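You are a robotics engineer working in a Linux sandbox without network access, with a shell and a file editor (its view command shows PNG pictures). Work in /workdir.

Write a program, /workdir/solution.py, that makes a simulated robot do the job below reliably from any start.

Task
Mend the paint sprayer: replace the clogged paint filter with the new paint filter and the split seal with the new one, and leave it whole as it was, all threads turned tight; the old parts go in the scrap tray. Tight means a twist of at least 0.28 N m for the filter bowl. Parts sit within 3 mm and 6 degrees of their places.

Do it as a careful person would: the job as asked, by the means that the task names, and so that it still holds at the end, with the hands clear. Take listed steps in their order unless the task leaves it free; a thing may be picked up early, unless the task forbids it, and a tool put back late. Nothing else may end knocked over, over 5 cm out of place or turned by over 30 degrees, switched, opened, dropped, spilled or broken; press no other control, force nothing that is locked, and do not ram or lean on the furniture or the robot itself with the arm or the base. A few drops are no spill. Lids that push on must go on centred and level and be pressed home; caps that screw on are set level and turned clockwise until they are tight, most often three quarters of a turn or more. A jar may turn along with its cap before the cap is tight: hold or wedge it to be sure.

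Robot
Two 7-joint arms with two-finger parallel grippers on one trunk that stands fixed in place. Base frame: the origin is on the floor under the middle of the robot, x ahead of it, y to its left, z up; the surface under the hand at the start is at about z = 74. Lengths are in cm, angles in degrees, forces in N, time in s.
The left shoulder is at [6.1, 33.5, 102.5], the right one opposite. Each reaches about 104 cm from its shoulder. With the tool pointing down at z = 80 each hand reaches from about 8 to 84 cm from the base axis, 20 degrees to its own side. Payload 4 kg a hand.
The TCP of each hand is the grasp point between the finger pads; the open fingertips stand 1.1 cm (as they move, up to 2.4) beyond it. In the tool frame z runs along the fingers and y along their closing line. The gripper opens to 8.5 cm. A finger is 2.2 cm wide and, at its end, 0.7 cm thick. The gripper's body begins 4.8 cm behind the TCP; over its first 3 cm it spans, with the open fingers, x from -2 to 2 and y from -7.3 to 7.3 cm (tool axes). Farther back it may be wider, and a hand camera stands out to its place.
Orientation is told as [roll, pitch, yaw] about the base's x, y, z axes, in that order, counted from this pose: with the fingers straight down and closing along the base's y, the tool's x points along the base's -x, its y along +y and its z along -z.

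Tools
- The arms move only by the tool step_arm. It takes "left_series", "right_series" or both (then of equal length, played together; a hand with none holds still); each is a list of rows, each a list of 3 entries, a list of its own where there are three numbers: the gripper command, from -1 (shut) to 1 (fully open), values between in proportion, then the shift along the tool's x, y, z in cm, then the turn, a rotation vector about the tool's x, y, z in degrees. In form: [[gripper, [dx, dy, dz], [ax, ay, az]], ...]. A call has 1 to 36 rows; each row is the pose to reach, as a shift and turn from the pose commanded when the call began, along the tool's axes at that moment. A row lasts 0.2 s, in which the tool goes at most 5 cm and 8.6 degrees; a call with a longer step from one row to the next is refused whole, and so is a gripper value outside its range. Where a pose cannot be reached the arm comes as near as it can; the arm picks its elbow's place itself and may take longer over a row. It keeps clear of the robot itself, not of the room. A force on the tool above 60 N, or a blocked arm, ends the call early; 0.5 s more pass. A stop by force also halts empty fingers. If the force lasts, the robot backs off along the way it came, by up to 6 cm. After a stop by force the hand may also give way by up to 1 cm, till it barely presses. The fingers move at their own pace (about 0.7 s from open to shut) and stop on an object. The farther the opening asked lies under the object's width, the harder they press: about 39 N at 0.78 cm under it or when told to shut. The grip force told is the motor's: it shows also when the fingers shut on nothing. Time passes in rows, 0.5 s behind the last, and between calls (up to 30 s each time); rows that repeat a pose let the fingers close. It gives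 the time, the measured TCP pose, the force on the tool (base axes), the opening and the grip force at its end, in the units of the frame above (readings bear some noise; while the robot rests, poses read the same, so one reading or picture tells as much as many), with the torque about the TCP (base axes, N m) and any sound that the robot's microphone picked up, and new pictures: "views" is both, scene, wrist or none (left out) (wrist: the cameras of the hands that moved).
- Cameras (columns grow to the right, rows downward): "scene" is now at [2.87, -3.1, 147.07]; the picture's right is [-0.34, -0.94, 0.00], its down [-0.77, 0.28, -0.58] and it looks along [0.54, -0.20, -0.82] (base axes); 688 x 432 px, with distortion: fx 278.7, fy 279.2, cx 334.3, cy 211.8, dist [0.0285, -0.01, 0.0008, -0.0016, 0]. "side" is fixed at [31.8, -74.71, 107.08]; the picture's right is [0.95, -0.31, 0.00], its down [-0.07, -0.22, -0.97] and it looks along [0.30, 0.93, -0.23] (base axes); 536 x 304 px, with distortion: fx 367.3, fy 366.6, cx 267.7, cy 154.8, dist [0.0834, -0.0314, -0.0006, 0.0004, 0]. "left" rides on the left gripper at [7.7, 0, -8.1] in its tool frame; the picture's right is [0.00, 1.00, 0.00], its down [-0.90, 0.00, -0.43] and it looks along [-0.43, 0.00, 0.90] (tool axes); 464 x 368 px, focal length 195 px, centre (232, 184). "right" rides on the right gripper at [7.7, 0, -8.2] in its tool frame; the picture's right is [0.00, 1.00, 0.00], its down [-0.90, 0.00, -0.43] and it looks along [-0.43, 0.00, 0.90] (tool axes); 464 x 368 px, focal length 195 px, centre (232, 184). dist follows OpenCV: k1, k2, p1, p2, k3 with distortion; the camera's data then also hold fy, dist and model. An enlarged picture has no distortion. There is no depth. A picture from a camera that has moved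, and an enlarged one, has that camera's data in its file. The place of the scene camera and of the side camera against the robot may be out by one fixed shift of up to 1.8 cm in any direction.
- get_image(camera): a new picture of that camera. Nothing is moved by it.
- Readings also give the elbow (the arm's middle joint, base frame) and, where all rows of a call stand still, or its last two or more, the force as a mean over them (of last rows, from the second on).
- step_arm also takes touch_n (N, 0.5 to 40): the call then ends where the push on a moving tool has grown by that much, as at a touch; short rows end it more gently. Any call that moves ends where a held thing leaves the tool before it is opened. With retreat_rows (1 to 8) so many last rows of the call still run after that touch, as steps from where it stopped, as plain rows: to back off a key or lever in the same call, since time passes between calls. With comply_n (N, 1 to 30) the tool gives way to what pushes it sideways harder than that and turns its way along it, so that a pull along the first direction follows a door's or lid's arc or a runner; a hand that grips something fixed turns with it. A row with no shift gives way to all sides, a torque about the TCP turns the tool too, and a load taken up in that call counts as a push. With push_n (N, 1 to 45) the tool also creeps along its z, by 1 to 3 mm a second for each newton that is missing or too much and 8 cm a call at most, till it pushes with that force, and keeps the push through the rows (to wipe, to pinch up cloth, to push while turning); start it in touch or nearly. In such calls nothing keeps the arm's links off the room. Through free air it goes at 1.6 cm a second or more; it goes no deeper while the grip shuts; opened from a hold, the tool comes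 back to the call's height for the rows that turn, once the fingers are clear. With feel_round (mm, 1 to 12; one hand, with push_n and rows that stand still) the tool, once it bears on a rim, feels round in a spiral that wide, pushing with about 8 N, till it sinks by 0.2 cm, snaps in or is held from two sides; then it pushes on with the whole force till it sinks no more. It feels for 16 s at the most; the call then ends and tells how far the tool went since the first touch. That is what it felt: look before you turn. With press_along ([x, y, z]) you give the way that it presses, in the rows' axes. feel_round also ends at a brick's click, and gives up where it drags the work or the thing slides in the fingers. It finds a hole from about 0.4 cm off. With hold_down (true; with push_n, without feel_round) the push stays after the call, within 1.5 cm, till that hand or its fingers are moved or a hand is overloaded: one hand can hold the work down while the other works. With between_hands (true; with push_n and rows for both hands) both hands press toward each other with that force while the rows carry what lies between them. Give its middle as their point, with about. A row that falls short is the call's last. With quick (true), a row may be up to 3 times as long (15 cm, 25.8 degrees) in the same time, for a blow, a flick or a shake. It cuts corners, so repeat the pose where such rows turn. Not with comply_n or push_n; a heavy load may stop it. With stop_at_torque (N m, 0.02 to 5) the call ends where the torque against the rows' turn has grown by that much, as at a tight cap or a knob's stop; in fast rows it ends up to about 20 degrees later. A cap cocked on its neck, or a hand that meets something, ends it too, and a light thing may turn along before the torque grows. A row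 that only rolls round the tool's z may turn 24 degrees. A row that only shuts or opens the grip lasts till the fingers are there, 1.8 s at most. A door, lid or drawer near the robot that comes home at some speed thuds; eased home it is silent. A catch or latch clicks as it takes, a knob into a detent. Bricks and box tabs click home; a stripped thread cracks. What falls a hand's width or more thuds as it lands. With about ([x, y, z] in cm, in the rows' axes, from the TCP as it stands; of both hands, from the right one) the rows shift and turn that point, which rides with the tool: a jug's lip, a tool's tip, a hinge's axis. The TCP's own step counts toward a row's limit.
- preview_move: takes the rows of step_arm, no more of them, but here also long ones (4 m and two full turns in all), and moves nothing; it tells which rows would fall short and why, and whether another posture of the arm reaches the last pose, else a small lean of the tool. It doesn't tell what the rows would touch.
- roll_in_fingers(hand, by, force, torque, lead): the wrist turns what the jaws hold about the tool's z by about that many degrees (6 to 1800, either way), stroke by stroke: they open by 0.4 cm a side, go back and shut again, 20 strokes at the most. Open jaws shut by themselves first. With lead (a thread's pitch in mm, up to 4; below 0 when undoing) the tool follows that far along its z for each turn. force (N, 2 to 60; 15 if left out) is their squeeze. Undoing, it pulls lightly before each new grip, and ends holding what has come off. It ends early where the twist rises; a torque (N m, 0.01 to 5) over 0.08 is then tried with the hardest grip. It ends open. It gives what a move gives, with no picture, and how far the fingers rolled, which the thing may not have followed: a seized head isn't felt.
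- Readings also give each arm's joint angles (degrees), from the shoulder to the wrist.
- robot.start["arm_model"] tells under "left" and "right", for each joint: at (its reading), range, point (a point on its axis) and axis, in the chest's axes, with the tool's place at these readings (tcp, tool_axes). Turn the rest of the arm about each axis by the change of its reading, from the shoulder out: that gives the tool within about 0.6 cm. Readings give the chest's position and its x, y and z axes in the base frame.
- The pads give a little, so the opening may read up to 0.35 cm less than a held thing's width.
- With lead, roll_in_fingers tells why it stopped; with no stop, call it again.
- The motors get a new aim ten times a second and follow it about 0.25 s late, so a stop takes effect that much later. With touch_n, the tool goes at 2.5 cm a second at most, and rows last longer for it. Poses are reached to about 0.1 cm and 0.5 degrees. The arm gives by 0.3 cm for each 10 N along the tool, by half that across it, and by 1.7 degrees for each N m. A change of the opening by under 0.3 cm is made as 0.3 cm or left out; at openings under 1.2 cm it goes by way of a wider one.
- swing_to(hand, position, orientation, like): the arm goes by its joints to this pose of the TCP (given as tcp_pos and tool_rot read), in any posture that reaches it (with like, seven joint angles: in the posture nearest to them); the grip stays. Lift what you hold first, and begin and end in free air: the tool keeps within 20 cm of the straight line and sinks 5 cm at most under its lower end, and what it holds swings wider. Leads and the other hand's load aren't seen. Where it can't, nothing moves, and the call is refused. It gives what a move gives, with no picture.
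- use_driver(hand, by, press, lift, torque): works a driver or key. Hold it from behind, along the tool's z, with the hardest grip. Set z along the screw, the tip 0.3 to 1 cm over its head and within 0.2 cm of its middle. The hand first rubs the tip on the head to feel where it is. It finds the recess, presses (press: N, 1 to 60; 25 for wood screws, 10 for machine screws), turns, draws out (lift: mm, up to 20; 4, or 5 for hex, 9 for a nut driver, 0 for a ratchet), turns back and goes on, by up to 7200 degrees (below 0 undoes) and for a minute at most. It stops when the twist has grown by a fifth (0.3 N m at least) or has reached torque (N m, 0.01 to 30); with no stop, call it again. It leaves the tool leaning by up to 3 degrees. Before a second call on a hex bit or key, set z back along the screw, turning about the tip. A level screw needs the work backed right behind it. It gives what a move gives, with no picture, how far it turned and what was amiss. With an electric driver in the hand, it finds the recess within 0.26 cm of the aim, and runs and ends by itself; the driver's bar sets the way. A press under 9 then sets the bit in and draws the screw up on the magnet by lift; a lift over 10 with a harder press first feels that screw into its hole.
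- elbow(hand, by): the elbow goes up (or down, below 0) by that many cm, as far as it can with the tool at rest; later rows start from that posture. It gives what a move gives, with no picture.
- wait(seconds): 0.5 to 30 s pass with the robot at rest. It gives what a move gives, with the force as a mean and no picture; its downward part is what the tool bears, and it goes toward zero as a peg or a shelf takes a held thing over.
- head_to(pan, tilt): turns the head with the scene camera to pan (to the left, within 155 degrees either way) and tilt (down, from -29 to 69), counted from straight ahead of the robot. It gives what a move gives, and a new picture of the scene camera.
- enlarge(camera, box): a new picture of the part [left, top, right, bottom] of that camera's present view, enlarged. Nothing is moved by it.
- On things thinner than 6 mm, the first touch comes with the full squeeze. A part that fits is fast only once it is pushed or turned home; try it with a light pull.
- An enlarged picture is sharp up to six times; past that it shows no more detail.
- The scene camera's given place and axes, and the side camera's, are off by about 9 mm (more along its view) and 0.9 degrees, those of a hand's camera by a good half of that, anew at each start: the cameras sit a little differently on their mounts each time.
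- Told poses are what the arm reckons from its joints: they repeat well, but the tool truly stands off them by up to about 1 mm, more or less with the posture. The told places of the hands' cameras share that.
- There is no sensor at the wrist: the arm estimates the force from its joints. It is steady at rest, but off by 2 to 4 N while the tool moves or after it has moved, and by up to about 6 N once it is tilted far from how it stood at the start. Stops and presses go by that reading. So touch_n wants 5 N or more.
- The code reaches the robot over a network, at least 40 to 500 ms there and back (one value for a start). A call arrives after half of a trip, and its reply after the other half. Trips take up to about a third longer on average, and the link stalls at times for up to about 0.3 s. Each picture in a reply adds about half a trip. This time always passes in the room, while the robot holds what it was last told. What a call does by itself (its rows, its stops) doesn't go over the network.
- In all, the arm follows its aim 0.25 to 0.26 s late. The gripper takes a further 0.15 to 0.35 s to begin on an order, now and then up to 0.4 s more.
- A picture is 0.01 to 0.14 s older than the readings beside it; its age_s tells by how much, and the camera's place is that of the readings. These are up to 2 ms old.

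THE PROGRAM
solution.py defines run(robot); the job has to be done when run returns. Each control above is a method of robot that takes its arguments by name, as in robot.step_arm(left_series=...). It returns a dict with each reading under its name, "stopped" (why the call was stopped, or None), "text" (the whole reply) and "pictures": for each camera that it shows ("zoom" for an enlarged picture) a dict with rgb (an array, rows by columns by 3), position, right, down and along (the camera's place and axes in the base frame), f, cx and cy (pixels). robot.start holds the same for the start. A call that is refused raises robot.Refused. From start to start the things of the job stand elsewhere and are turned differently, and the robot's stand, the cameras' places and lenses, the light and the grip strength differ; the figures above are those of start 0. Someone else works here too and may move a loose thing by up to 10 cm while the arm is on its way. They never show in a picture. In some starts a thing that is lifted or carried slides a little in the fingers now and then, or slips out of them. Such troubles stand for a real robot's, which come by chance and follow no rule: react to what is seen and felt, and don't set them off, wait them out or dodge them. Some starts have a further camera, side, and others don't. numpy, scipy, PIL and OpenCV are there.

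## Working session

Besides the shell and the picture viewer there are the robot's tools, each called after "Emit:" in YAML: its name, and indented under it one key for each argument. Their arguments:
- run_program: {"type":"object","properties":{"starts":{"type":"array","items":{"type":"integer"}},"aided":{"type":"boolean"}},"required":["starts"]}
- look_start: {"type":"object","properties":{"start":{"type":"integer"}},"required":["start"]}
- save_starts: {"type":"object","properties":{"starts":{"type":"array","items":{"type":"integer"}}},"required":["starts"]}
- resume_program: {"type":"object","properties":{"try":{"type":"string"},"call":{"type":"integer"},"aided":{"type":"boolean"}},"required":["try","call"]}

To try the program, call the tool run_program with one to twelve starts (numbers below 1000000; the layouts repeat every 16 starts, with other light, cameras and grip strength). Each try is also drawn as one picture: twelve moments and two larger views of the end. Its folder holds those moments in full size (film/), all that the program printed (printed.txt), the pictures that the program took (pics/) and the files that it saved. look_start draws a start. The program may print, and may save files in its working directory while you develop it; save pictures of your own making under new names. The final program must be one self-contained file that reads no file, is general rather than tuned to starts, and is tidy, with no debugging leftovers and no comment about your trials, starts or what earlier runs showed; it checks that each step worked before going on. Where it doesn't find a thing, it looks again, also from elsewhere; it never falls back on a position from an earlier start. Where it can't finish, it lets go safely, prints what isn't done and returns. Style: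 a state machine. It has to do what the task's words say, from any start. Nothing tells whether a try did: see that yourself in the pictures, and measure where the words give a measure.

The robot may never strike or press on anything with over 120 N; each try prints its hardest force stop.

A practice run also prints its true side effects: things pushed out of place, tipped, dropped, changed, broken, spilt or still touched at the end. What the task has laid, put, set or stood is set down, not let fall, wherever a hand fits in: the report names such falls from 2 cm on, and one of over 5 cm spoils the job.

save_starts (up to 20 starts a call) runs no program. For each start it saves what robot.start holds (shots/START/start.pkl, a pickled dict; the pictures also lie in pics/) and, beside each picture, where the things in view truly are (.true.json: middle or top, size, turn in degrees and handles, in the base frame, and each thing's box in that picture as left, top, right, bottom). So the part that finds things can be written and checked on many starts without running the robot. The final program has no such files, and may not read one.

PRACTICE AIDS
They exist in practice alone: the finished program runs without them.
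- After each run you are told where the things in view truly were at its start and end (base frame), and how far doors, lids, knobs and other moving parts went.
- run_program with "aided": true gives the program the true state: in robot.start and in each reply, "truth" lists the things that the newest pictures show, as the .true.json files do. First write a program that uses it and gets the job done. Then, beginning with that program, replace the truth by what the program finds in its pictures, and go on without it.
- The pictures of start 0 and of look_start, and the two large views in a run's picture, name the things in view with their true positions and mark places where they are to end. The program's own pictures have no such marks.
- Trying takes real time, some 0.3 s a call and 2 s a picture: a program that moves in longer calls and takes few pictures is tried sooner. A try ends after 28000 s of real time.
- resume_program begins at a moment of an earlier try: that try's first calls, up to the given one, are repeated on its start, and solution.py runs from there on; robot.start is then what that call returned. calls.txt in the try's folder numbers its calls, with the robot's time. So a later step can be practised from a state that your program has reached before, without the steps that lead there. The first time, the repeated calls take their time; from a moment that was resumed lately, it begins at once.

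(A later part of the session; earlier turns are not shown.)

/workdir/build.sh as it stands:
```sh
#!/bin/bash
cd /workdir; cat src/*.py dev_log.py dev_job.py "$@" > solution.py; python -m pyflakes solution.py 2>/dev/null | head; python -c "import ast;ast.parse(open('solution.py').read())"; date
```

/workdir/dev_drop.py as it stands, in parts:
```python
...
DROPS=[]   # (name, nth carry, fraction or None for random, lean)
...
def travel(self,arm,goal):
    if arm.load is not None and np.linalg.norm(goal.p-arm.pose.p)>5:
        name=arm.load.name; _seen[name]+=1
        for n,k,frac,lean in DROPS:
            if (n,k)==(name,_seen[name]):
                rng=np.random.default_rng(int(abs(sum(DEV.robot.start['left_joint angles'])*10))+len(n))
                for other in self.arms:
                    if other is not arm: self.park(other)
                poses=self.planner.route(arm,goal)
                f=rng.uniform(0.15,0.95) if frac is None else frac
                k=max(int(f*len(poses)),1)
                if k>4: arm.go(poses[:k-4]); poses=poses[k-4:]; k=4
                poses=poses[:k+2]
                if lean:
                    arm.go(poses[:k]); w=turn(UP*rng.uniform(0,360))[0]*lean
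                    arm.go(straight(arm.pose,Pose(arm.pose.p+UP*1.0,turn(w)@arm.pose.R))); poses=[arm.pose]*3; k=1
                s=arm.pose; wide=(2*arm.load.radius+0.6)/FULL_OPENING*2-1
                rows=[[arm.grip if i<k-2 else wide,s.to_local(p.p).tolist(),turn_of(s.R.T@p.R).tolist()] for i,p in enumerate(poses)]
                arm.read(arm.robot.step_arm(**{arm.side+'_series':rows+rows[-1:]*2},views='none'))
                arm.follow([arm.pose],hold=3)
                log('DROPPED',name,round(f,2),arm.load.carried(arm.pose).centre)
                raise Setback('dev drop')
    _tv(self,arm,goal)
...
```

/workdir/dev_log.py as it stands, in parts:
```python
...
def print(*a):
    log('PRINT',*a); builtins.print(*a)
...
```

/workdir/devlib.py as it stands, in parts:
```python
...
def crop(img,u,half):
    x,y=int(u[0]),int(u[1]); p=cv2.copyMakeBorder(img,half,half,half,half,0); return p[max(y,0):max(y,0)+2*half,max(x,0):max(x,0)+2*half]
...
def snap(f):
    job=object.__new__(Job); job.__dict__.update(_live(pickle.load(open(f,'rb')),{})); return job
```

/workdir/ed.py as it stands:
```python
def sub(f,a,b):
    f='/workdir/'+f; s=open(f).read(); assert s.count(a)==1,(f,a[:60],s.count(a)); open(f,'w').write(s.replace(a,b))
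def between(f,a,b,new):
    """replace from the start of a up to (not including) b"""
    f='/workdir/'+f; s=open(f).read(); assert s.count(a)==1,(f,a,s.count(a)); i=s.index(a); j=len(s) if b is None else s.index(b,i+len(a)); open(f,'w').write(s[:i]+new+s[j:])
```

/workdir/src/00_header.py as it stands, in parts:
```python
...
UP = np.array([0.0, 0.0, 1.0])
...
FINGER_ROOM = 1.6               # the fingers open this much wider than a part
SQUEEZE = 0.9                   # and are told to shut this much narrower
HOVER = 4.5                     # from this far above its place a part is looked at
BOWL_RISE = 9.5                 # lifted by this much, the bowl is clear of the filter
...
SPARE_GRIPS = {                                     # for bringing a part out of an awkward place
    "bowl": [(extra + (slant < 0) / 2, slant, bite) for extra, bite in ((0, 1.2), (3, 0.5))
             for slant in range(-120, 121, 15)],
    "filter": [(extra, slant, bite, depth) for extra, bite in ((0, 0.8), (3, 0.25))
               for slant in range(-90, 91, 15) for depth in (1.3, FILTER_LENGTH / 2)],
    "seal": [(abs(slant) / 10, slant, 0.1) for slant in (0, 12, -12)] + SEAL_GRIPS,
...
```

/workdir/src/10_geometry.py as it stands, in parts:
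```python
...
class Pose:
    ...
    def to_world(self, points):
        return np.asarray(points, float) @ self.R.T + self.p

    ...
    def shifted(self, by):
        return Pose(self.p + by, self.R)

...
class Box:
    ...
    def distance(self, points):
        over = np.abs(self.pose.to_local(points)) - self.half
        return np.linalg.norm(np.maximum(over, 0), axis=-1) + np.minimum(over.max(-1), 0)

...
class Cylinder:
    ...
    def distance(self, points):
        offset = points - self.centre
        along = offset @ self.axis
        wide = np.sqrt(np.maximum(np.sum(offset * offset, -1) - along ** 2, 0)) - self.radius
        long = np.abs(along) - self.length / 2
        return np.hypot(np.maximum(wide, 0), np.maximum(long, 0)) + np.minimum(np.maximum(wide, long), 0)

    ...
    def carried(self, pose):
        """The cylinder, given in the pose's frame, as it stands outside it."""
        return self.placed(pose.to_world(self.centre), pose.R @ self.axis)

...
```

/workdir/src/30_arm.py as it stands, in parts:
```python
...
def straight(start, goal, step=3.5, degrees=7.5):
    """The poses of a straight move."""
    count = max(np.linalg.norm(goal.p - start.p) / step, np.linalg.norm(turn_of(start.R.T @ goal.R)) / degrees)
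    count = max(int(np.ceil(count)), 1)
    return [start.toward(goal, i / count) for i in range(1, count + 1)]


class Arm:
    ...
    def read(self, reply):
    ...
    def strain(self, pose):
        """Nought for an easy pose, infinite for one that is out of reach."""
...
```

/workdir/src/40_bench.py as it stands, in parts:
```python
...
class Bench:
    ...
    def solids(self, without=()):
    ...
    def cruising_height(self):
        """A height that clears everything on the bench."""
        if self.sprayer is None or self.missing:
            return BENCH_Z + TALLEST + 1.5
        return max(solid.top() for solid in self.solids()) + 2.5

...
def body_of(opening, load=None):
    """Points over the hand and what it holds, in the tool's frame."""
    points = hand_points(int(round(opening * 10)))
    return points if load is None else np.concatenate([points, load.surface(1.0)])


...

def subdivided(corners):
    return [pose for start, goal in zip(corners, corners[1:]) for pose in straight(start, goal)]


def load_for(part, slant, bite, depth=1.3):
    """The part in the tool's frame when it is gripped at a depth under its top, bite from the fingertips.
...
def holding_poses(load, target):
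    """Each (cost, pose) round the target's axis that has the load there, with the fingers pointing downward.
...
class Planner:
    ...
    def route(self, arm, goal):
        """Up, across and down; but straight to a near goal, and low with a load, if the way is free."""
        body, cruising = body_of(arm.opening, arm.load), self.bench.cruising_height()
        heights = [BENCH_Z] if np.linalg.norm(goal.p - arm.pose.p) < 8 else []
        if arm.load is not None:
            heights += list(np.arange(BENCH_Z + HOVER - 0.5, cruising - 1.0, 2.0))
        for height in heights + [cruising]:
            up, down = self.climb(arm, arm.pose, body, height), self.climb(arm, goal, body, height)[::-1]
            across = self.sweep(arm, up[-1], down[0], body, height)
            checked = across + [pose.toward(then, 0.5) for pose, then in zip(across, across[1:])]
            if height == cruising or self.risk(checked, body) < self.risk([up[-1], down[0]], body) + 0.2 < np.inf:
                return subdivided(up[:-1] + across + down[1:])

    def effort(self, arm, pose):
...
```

```bash
cd /workdir && grep -l "left the tool\|not in the fingers" runs/*/printed.txt | while read f; do d=$(dirname $f); echo "$d: $(grep -h 'left the tool\|not in the fingers' $f | sed 's/: the .* hand was stopped: stopped in//; s/; the commanded.*//; s/(.* hand): the held thing left the tool//' | tr '\n' '|') => $(tail -1 $f | cut -c1-60)"; done; for s in 0 1 2 3 4 6 7 8 9 11; do echo == $s; grep -h -E 'DROPPED|LOCATED' runs/049_start$s/log.txt | cut -c20-170 | awk '!s[$2 $3 $4]++' | head -12; done
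python - <<'E'
from PIL import Image
import glob
ims=[]
for s in (0,3,6,8,9,11):
    im=Image.open(f'/workdir/runs/049_start{s}/film.png').convert('RGB'); ims.append(im.crop((150,680,480,900)).resize((660,440),Image.LANCZOS))
W=Image.new('RGB',(1980,880))
for k,i in enumerate(ims): W.paste(i,((k%3)*660,(k//3)*440))
W.save('/tmp/m.png')
E
```

```text
runs/023_start103: scrap_seal row 27 | => scrap_seal: the left hand was stopped: stopped in row 27 (le
runs/023_start104: scrap_seal: the old seal is not in the fingers| => scrap_seal: the old seal is not in the fingers
runs/023_start111: scrap_filter row 16 | => scrap_filter: the left hand was stopped: stopped in row 16 (
runs/025_start104: ['left_tcp_pos: [59.01, 5.04, 84.72]', 'left_contact_force: [-0.8, -1.0, -1.2]', 'left_opening: 2.56', 'left_grasp_force: 0.1', 'stopped in row 2 | => [] [('split seal', [59.0, 5.0, 81.0], 0)]
runs/031_start141: take_off_bowl row 14 | => Not done: the clogged filter is not in the tray; the split s
runs/034_start141: stopped in row 14 | => [('new seal', [71.5, -2.5, 76.6], 0), ('new paint filter', [
runs/036_start11: scrap_filter: the old filter is not in the fingers| => TypeError: look() takes from 1 to 2 positional arguments but
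runs/039_start0: take_off_bowl row 6 | => Not done: the clogged filter is not in the tray; the split s
runs/044_start209: put_on_bowl row 8 | => Not done: the bowl is not on; the bowl is not tight.
runs/044_start215: take_off_bowl row 4 |take_off_bowl row 8 | => Not done: the clogged filter is not in the tray.
runs/044_start217: fit_filter row 11 | => Not done: the new filter is not fitted; the bowl is not on; 
runs/048_start3: put_on_bowl row 5 | => The sprayer is mended.
runs/048_start5: put_on_bowl row 3 | => The sprayer is mended.
== 0
LOCATED new filter True [60.67 -2.27 77.6 ] [0. 0. 1.] truth ([60.7, -2.3, 77.6], 0)
DROPPED bowl 0.7 [68.83  5.14 86.39]
LOCATED bowl True [61.47 -1.64 76.49] [-0.8 -0.6  0. ] truth ([61.5, -1.7, 76.6], 91)
LOCATED old filter True [58.99  5.1  84.4 ] [0. 0. 1.] truth ([59.0, 5.0, 84.4], 0)
LOCATED bowl True [61.62 -1.6  76.49] [-0.8  -0.59  0.  ] truth ([61.5, -1.7, 76.6], 91)
LOCATED bowl True [61.59 -1.61 76.49] [-0.8 -0.6  0. ] truth ([61.5, -1.7, 76.6], 91)
LOCATED bowl True [61.57 -1.45 76.49] [-0.79 -0.61  0.  ] truth ([61.5, -1.7, 76.6], 91)
LOCATED bowl True [61.65 -1.6  76.49] [-0.8 -0.6  0. ] truth ([61.5, -1.7, 76.6], 91)
LOCATED bowl True [61.64 -1.6  76.49] [-0.8 -0.6  0. ] truth ([61.5, -1.7, 76.6], 91)
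LOCATED bowl True [61.66 -1.61 76.49] [-0.81 -0.59  0.  ] truth ([61.5, -1.7, 76.6], 91)
LOCATED bowl True [61.7  -1.57 76.49] [-0.8 -0.6  0. ] truth ([61.5, -1.7, 76.6], 91)
LOCATED bowl True [61.53 -1.46 76.49] [-0.79 -0.61  0.  ] truth ([61.5, -1.7, 76.6], 91)
== 1
LOCATED new filter True [65.65  1.48 77.6 ] [0. 0. 1.] truth ([65.7, 1.5, 77.6], 0)
DROPPED bowl 0.16 [60.93  5.73 95.93]
LOCATED bowl True [68.54  6.12 76.49] [0.11 0.99 0.  ] truth ([68.6, 6.1, 76.6], 91)
LOCATED old filter True [48.56 31.49 75.18] [-0.98  0.22  0.  ] truth ([48.5, 31.4, 75.2], 90)
DROPPED old filter 0.27 [48.85 19.03 81.22]
LOCATED bowl True [68.35  7.53 79.4 ] [0. 0. 1.] truth ([68.3, 7.5, 79.4], 0)
DROPPED old seal 0.86 [49.5  -6.02 80.02]
LOCATED old seal True [49.66 -2.95 74.64] [0. 0. 1.] truth ([49.6, -3.0, 74.6], 0)
LOCATED bowl True [68.33  7.49 79.4 ] [0. 0. 1.] truth ([68.3, 7.5, 79.4], 0)
DROPPED new seal 0.86 [58.97  4.9  85.58]
LOCATED new seal True [61.   -1.42 74.24] [0. 0. 1.] truth ([60.9, -1.5, 74.2], 180)
LOCATED bowl True [68.46  7.5  79.4 ] [0. 0. 1.] truth ([68.3, 7.5, 79.4], 0)
== 2
LOCATED new filter True [ 75.58 -10.94  77.6 ] [0. 0. 1.] truth ([75.7, -11.0, 77.6], 0)
DROPPED bowl 0.93 [72.87 35.09 83.86]
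LOCATED bowl True [60.57 36.19 76.49] [-1.    0.09  0.  ] truth ([60.4, 36.4, 76.6], 91)
LOCATED old filter True [58.92 10.06 84.4 ] [0. 0. 1.] truth ([59.0, 10.0, 84.4], 0)
DROPPED old filter 0.86 [69.51 12.85 81.57]
LOCATED bowl True [ 73.72 -20.73  79.4 ] [0. 0. 1.] truth ([73.8, -20.8, 79.4], 0)
DROPPED old seal 0.43 [63.81 10.25 83.98]
LOCATED old seal False   truth ([62.8, 10.1, 76.0], 68)
DROPPED new seal 0.43 [60.52  7.52 84.64]
LOCATED new seal True [60.96 -3.22 74.24] [0. 0. 1.] truth ([61.1, -3.2, 74.2], 0)
DROPPED new filter 0.86 [58.87  9.95 88.91]
LOCATED new filter False   truth ([49.2, 12.3, 1.2], 90)
== 3
LOCATED new filter True [75.57 -0.72 77.6 ] [0. 0. 1.] truth ([75.6, -0.6, 77.6], 0)
DROPPED bowl 0.62 [66.15  2.07 91.15]
LOCATED bowl True [74.49  2.03 76.49] [0.99 0.14 0.  ] truth ([74.5, 2.1, 76.6], 91)
LOCATED old filter True [58.94 -0.14 84.4 ] [0. 0. 1.] truth ([59.0, 0.0, 84.4], 0)
LOCATED bowl True [74.36  1.88 76.49] [0.99 0.14 0.  ] truth ([74.5, 2.1, 76.6], 91)
LOCATED bowl True [74.42  1.85 76.49] [0.99 0.15 0.  ] truth ([74.5, 2.1, 76.6], 91)
LOCATED bowl True [74.45  1.87 76.49] [0.99 0.14 0.  ] truth ([74.5, 2.1, 76.6], 91)
LOCATED bowl True [74.19  1.84 76.49] [0.99 0.14 0.  ] truth ([74.5, 2.1, 76.6], 91)
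LOCATED bowl True [74.34  1.89 76.49] [0.99 0.14 0.  ] truth ([74.5, 2.1, 76.6], 91)
LOCATED bowl True [74.37  1.86 76.49] [0.99 0.14 0.  ] truth ([74.5, 2.1, 76.6], 91)
LOCATED bowl True [74.33  1.89 76.49] [0.99 0.14 0.  ] truth ([74.5, 2.1, 76.6], 91)
LOCATED bowl True [74.29  1.96 76.49] [0.99 0.15 0.  ] truth ([74.5, 2.1, 76.6], 91)
== 4
LOCATED new filter True [72.02  1.11 75.18] [-0.  1.  0.] truth ([72.0, 1.2, 75.2], 90)
DROPPED bowl 0.51 [64.9   7.23 95.94]
LOCATED bowl True [71.19  1.83 76.49] [ 0.98 -0.2   0.  ] truth ([71.2, 2.0, 76.6], 92)
LOCATED old filter True [58.98  5.   84.4 ] [0. 0. 1.] truth ([59.0, 5.0, 84.4], 0)
LOCATED bowl True [48.87 20.26 79.4 ] [0. 0. 1.] truth ([48.8, 20.3, 79.4], 0)
DROPPED old filter 0.22 [57.09 -3.75 84.72]
LOCATED bowl True [48.79 20.23 79.4 ] [0. 0. 1.] truth ([48.8, 20.3, 79.4], 0)
DROPPED old seal 0.47 [53.02 -8.29 82.06]
LOCATED old seal True [53.23 -4.54 74.24] [0. 0. 1.] truth ([53.3, -4.5, 74.2], 0)
LOCATED bowl True [48.81 20.26 79.4 ] [0. 0. 1.] truth ([48.8, 20.3, 79.4], 0)
DROPPED new seal 0.47 [60.45  2.46 84.62]
LOCATED new seal True [63.58 -1.22 74.24] [0. 0. 1.] truth ([63.5, -1.2, 74.2], 0)
== 6
LOCATED new filter True [ 80.11 -13.04  77.6 ] [0. 0. 1.] truth ([80.3, -13.0, 77.6], 0)
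DROPPED bowl 0.95 [68.14  2.66 83.86]
LOCATED bowl True [69.27  5.63 76.49] [-0.99  0.15  0.  ] truth ([69.3, 5.6, 76.6], 91)
LOCATED old filter True [58.95  4.97 84.4 ] [0. 0. 1.] truth ([59.0, 5.0, 84.4], 0)
LOCATED bowl True [69.25  5.61 76.49] [-0.99  0.15  0.  ] truth ([69.3, 5.6, 76.6], 91)
LOCATED bowl True [69.26  5.62 76.49] [-0.99  0.15  0.  ] truth ([69.3, 5.6, 76.6], 91)
LOCATED bowl True [69.3   5.6  76.49] [-0.99  0.15  0.  ] truth ([69.3, 5.6, 76.6], 91)
LOCATED bowl True [69.24  5.61 76.49] [-0.99  0.15  0.  ] truth ([69.3, 5.6, 76.6], 91)
LOCATED bowl True [69.32  5.64 76.49] [-0.99  0.15  0.  ] truth ([69.3, 5.6, 76.6], 91)
LOCATED bowl True [69.22  5.63 76.49] [-0.99  0.15  0.  ] truth ([69.3, 5.6, 76.6], 91)
LOCATED bowl True [69.23  5.59 76.49] [-0.99  0.15  0.  ] truth ([69.3, 5.6, 76.6], 91)
== 7
LOCATED new filter True [56.6  32.39 78.4 ] [0. 0. 1.] truth ([56.6, 32.3, 78.4], 0)
DROPPED bowl 0.21 [62.45 25.83 95.92]
LOCATED bowl True [79.31 30.67 76.49] [-0.17 -0.98  0.  ] truth ([79.2, 30.6, 76.6], 91)
LOCATED old filter False   truth None
LOCATED old seal True [64.61 24.97 74.71] [ 0.18 -0.03  0.98] truth ([64.6, 24.9, 74.7], 167)
LOCATED bowl True [49.01 44.12 79.4 ] [0. 0. 1.] truth ([49.0, 44.0, 79.4], 0)
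DROPPED old seal 0.66 [57.5   9.88 82.38]
LOCATED bowl True [48.99 44.1  79.4 ] [0. 0. 1.] truth ([49.0, 44.0, 79.4], 0)
DROPPED new seal 0.66 [59.03 25.01 85.53]
LOCATED new seal True [63.07 18.74 74.24] [0. 0. 1.] truth ([63.0, 18.7, 74.2], 0)
LOCATED bowl True [49.   44.13 79.4 ] [0. 0. 1.] truth ([49.0, 44.0, 79.4], 0)
DROPPED new filter 0.94 [58.91 25.   88.93]
== 8
LOCATED new filter True [ 75.94 -10.2   78.8 ] [0. 0. 1.] truth ([75.9, -10.2, 78.8], 0)
DROPPED bowl 0.72 [68.25  6.31 88.68]
LOCATED bowl False   truth ([88.1, 10.7, 79.3], 132)
LOCATED old filter True [59.11  4.91 84.4 ] [0. 0. 1.] truth ([59.0, 5.0, 84.4], 0)
== 9
LOCATED new filter True [ 77.85 -10.82  77.6 ] [0. 0. 1.] truth ([77.9, -10.7, 77.6], 0)
DROPPED bowl 0.34 [62.72 21.88 94.09]
LOCATED bowl False   truth ([61.9, 15.9, 91.9], 0)
LOCATED old filter True [58.96  4.93 84.4 ] [0. 0. 1.] truth ([59.0, 5.0, 84.4], 0)
== 11
LOCATED new filter True [70.95  2.43 77.6 ] [0. 0. 1.] truth ([70.9, 2.5, 77.6], 0)
DROPPED bowl 0.94 [68.23 11.16 83.89]
LOCATED bowl False   truth ([62.7, 15.2, 78.9], 62)
LOCATED old filter True [59.04  9.89 84.4 ] [0. 0. 1.] truth ([59.0, 10.0, 84.4], 0)
```

View /tmp/m.png

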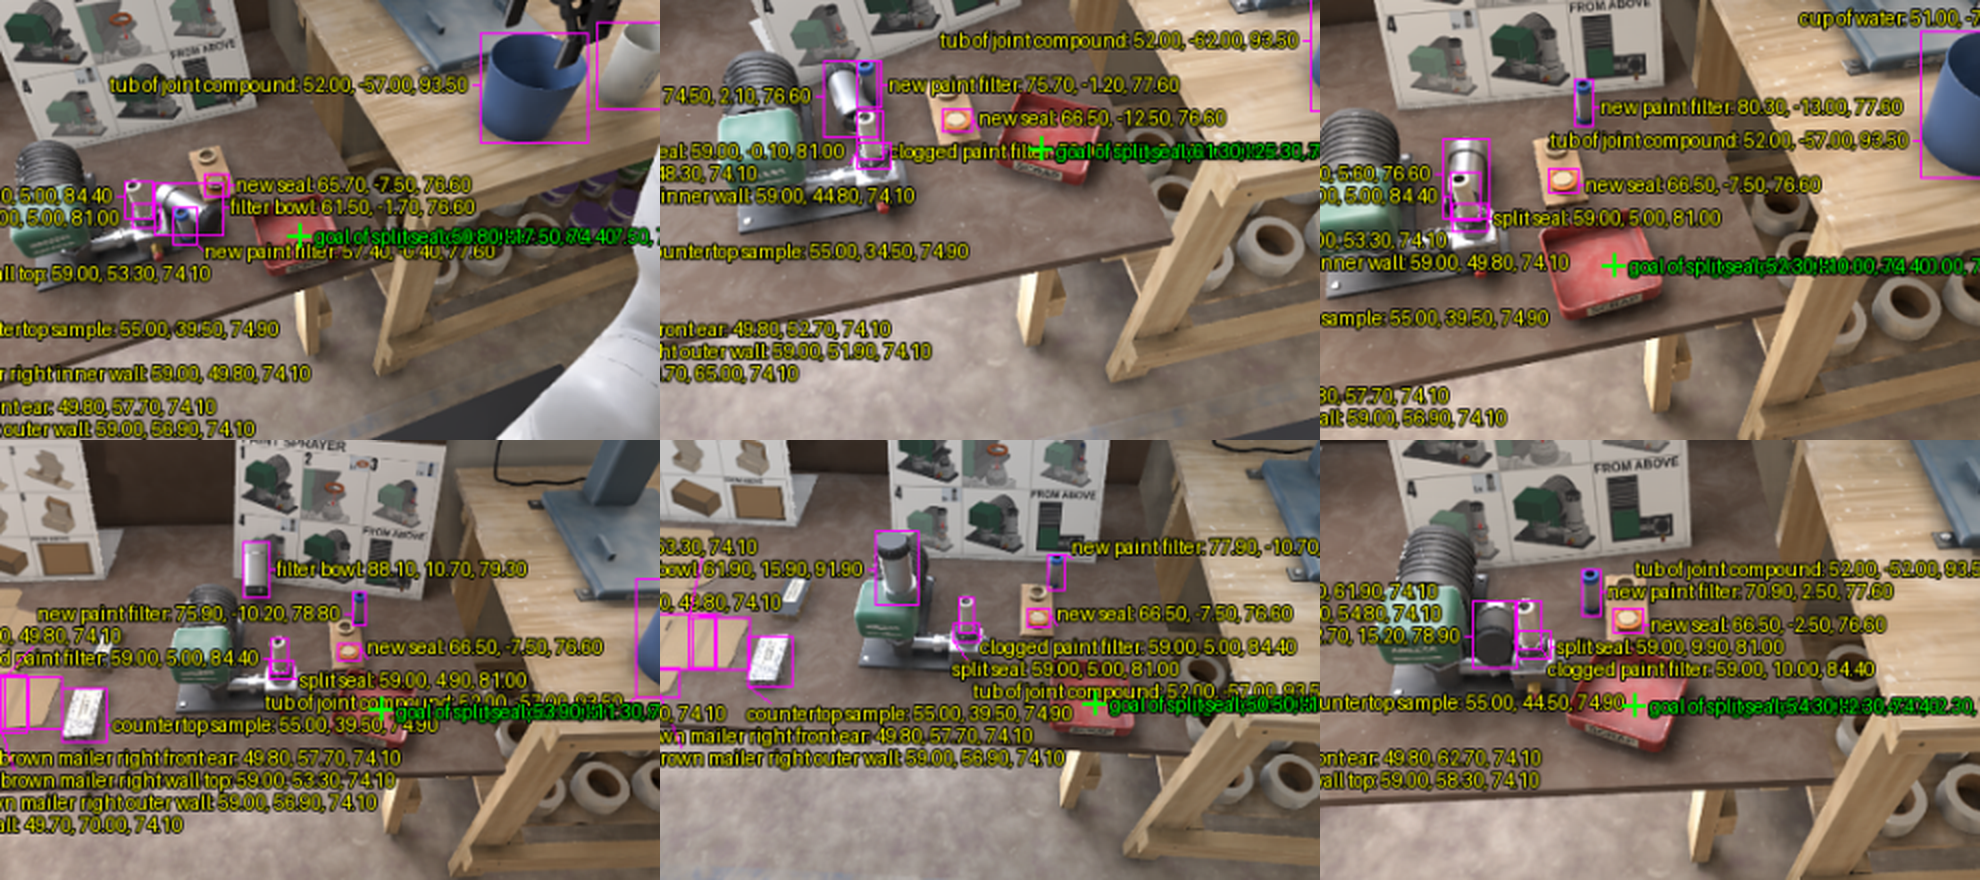

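```bash
cd /workdir && cat > t31.py <<'E'
exec(open('t30.py').read().split("j=snap(")[0])
def first(d,state):
    return sorted(glob.glob(f'runs/{d}/snap*_{state}.pkl'),key=lambda f:int(f.split('snap_')[1].split('_')[0]))[0]
for s in (0,3,6):
    j=snap(first(f'049_start{s}','bring_out')); b=j.bench; p=b.parts['bowl']; print(s,p.centre,p.axis,{k:v.centre for k,v in b.parts.items()})
    for c,*g in SPARE_GRIPS['bowl']:
        for arm in j.arms:
            load=load_for(p,*g); opts=[(arm.strain(q)+arm.strain(q.shifted(UP*HOVER)),q) for _,q in holding_poses(load,p)]
            ok=[q for c,q in opts if c<np.inf]
            if not ok: continue
            hand=np.concatenate([body_of(4.98),body_of(4.98+FINGER_ROOM)])
            res=[]
            for q in ok:
                pts=np.concatenate([q.to_world(hand),q.shifted(UP*2).to_world(hand)])
                res.append(min((round(float(so.distance(pts).min()),1),so.name) for so in b.solids(['bowl'])))
            print('  ',g,arm.side,len(ok),max(res))
E
python t31.py
```

```text
0 [61.47 -1.64 76.49] [-0.8 -0.6  0. ] {'old seal': array([58.99,  5.04, 81.04]), 'new seal': array([66.54, -7.44, 76.64]), 'bowl': array([61.47, -1.64, 76.49]), 'old filter': array([58.99,  5.1 , 84.4 ]), 'new filter': array([57.36, -0.26, 77.6 ])}
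   [-120, 1.2] left 4 (-1.0, 'new filter')
   [-105, 1.2] right 6 (-0.6, 'new filter')
   [-105, 1.2] left 4 (-0.9, 'new filter')
   [-90, 1.2] right 9 (-0.6, 'new filter')
   [-90, 1.2] left 2 (-1.1, 'new filter')
   [-75, 1.2] right 7 (-0.7, 'new filter')
   [-75, 1.2] left 3 (-0.7, 'new filter')
   [-60, 1.2] right 4 (-0.9, 'new filter')
   [-60, 1.2] left 3 (-0.8, 'new filter')
   [-45, 1.2] left 3 (-0.8, 'new filter')
   [-30, 1.2] left 1 (-0.8, 'new filter')
   [30, 1.2] left 1 (-1.8, 'bench')
   [45, 1.2] left 4 (-0.8, 'new filter')
   [60, 1.2] right 4 (-0.9, 'new filter')
   [60, 1.2] left 4 (-0.8, 'new filter')
   [75, 1.2] right 6 (-0.7, 'new filter')
   [75, 1.2] left 3 (-0.7, 'new filter')
   [90, 1.2] right 5 (-0.6, 'new filter')
   [90, 1.2] left 2 (-1.1, 'new filter')
   [105, 1.2] right 1 (-1.1, 'bench')
   [105, 1.2] left 3 (-0.9, 'new filter')
   [120, 1.2] left 2 (-1.0, 'new filter')
   [-120, 0.5] left 4 (-0.9, 'new filter')
   [-105, 0.5] right 6 (-0.7, 'new filter')
   [-105, 0.5] left 4 (-0.9, 'new filter')
   [-90, 0.5] right 9 (-0.4, 'bench')
   [-90, 0.5] left 2 (-1.1, 'new filter')
   [-75, 0.5] right 7 (-0.6, 'new filter')
   [-75, 0.5] left 3 (-0.6, 'new filter')
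   [-60, 0.5] right 5 (-0.5, 'new filter')
   [-60, 0.5] left 3 (-0.5, 'new filter')
   [-45, 0.5] left 3 (-0.4, 'new filter')
   [-30, 0.5] left 1 (-0.4, 'new filter')
   [30, 0.5] left 1 (-1.5, 'bench')
   [45, 0.5] left 4 (-0.4, 'new filter')
   [60, 0.5] right 5 (-0.5, 'new filter')
   [60, 0.5] left 4 (-0.5, 'new filter')
   [75, 0.5] right 5 (-0.6, 'new filter')
   [75, 0.5] left 3 (-0.6, 'new filter')
   [90, 0.5] right 5 (-0.4, 'bench')
   [90, 0.5] left 2 (-1.1, 'new filter')
   [105, 0.5] right 1 (-1.1, 'new filter')
   [105, 0.5] left 3 (-0.9, 'new filter')
   [120, 0.5] left 2 (-0.9, 'new filter')
3 [74.49  2.03 76.49] [0.99 0.14 0.  ] {'old seal': array([58.94, -0.08, 81.04]), 'new seal': array([ 66.44, -12.72,  76.64]), 'bowl': array([74.49,  2.03, 76.49]), 'old filter': array([58.94, -0.14, 84.4 ]), 'new filter': array([75.65, -1.35, 77.6 ])}
   [-120, 1.2] right 4 (-1.0, 'new filter')
   [-120, 1.2] left 3 (-1.0, 'new filter')
   [-105, 1.2] left 1 (-2.7, 'motor')
   [90, 1.2] left 2 (-2.2, 'motor')
   [105, 1.2] right 3 (-0.5, 'new filter')
   [105, 1.2] left 3 (-2.7, 'motor')
   [120, 1.2] right 4 (-1.0, 'new filter')
   [120, 1.2] left 3 (-1.0, 'new filter')
   [-120, 0.5] right 4 (-0.9, 'new filter')
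   [-120, 0.5] left 3 (-1.0, 'new filter')
   [-105, 0.5] left 1 (-2.5, 'motor')
   [90, 0.5] left 2 (-1.8, 'motor')
   [105, 0.5] right 3 (-0.5, 'new filter')
   [105, 0.5] left 3 (-2.5, 'motor')
   [120, 0.5] right 4 (-0.9, 'new filter')
   [120, 0.5] left 3 (-1.0, 'new filter')
6 [69.27  5.63 76.49] [-0.99  0.15  0.  ] {'old seal': array([58.95,  5.03, 81.04]), 'new seal': array([66.3 , -7.55, 76.64]), 'bowl': array([69.27,  5.63, 76.49]), 'old filter': array([58.95,  4.97, 84.4 ]), 'new filter': array([ 80.29, -13.  ,  77.6 ])}
   [-105, 1.2] right 2 (-0.5, 'bench')
   [-105, 1.2] left 3 (-1.9, 'motor')
   [-90, 1.2] right 5 (-0.6, 'old filter')
   [-90, 1.2] left 7 (-0.6, 'old filter')
   [-75, 1.2] right 3 (-0.8, 'old filter')
   [-75, 1.2] left 7 (-0.8, 'old filter')
   [-60, 1.2] right 4 (-0.7, 'old filter')
   [-60, 1.2] left 4 (-0.7, 'old filter')
   [-45, 1.2] right 4 (-0.9, 'manifold')
   [-45, 1.2] left 2 (-0.9, 'manifold')
   [45, 1.2] right 4 (-0.9, 'manifold')
   [45, 1.2] left 2 (-0.9, 'manifold')
   [60, 1.2] right 4 (-0.7, 'old filter')
   [60, 1.2] left 4 (-0.7, 'old filter')
   [75, 1.2] right 3 (-0.8, 'old filter')
   [75, 1.2] left 5 (-0.8, 'old filter')
   [90, 1.2] right 2 (-1.0, 'old filter')
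   [90, 1.2] left 4 (-1.0, 'old filter')
   [-105, 0.5] right 2 (0.1, 'bench')
   [-105, 0.5] left 3 (-1.7, 'motor')
   [-90, 0.5] right 5 (-0.4, 'old filter')
   [-90, 0.5] left 7 (-0.4, 'old filter')
   [-75, 0.5] right 3 (-0.9, 'old filter')
   [-75, 0.5] left 7 (-0.6, 'bench')
   [-60, 0.5] right 4 (-0.7, 'old filter')
   [-60, 0.5] left 4 (-0.7, 'old filter')
   [-45, 0.5] right 4 (-0.9, 'gearbox')
   [-45, 0.5] left 2 (-1.0, 'manifold')
   [45, 0.5] right 4 (-0.9, 'gearbox')
   [45, 0.5] left 2 (-1.0, 'manifold')
   [60, 0.5] right 4 (-0.7, 'old filter')
   [60, 0.5] left 4 (-0.7, 'old filter')
   [75, 0.5] right 3 (-0.8, 'old filter')
   [75, 0.5] left 5 (-0.6, 'bench')
   [90, 0.5] right 2 (-0.9, 'old filter')
   [90, 0.5] left 4 (-0.7, 'old filter')
```

```bash
cd /workdir && python - <<'E'
from ed import *
sub('src/40_bench.py','''def subdivided(corners):
    return [pose for start, goal in zip(corners, corners[1:]) for pose in straight(start, goal)]


''','')
sub('src/40_bench.py','''        """Up, across and down; but straight to a near goal, and low with a load, if the way is free."""
        body, cruising = body_of(arm.opening, arm.load), self.bench.cruising_height()
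''','''        """Up, across and down; straight to a near goal if the way is free. A load is carried low and gently."""
        body, cruising = body_of(arm.opening, arm.load), self.bench.cruising_height()
        pace = EMPTY_PACE if arm.load is None else LADEN_PACE
''')
sub('src/40_bench.py','''                return subdivided(up[:-1] + across + down[1:])
''','''                corners = up[:-1] + across + down[1:]
                return [pose for start, end in zip(corners, corners[1:]) for pose in straight(start, end, *pace)]
''')
sub('src/00_header.py','''HOVER = 4.5 ''','''EMPTY_PACE, LADEN_PACE = (3.5, 7.5), (1.1, 3.3)     # cm and degrees in a row
HOVER = 4.5 ''')
s=open('/workdir/dev_drop.py').read()
s=s.replace("poses=poses[:k+2]\n","poses=poses[:k+3]\n").replace("arm.load.carried(arm.pose).centre)","arm.load.carried(poses[min(k-1,len(poses)-1)]).centre)")
open('/workdir/dev_drop.py','w').write(s)
E
cat > /tmp/x.py <<'E'
_run=run
STOP_AFTER_LOCATE=True
def run(robot):
    DROPS.append(('bowl',1,None,0))
    try: _run(robot)
    except SystemExit: pass
E
cp /tmp/x.py x_bowl.py; ./build.sh dev_drop.py /tmp/x.py
```

```text
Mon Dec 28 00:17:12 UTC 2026
```

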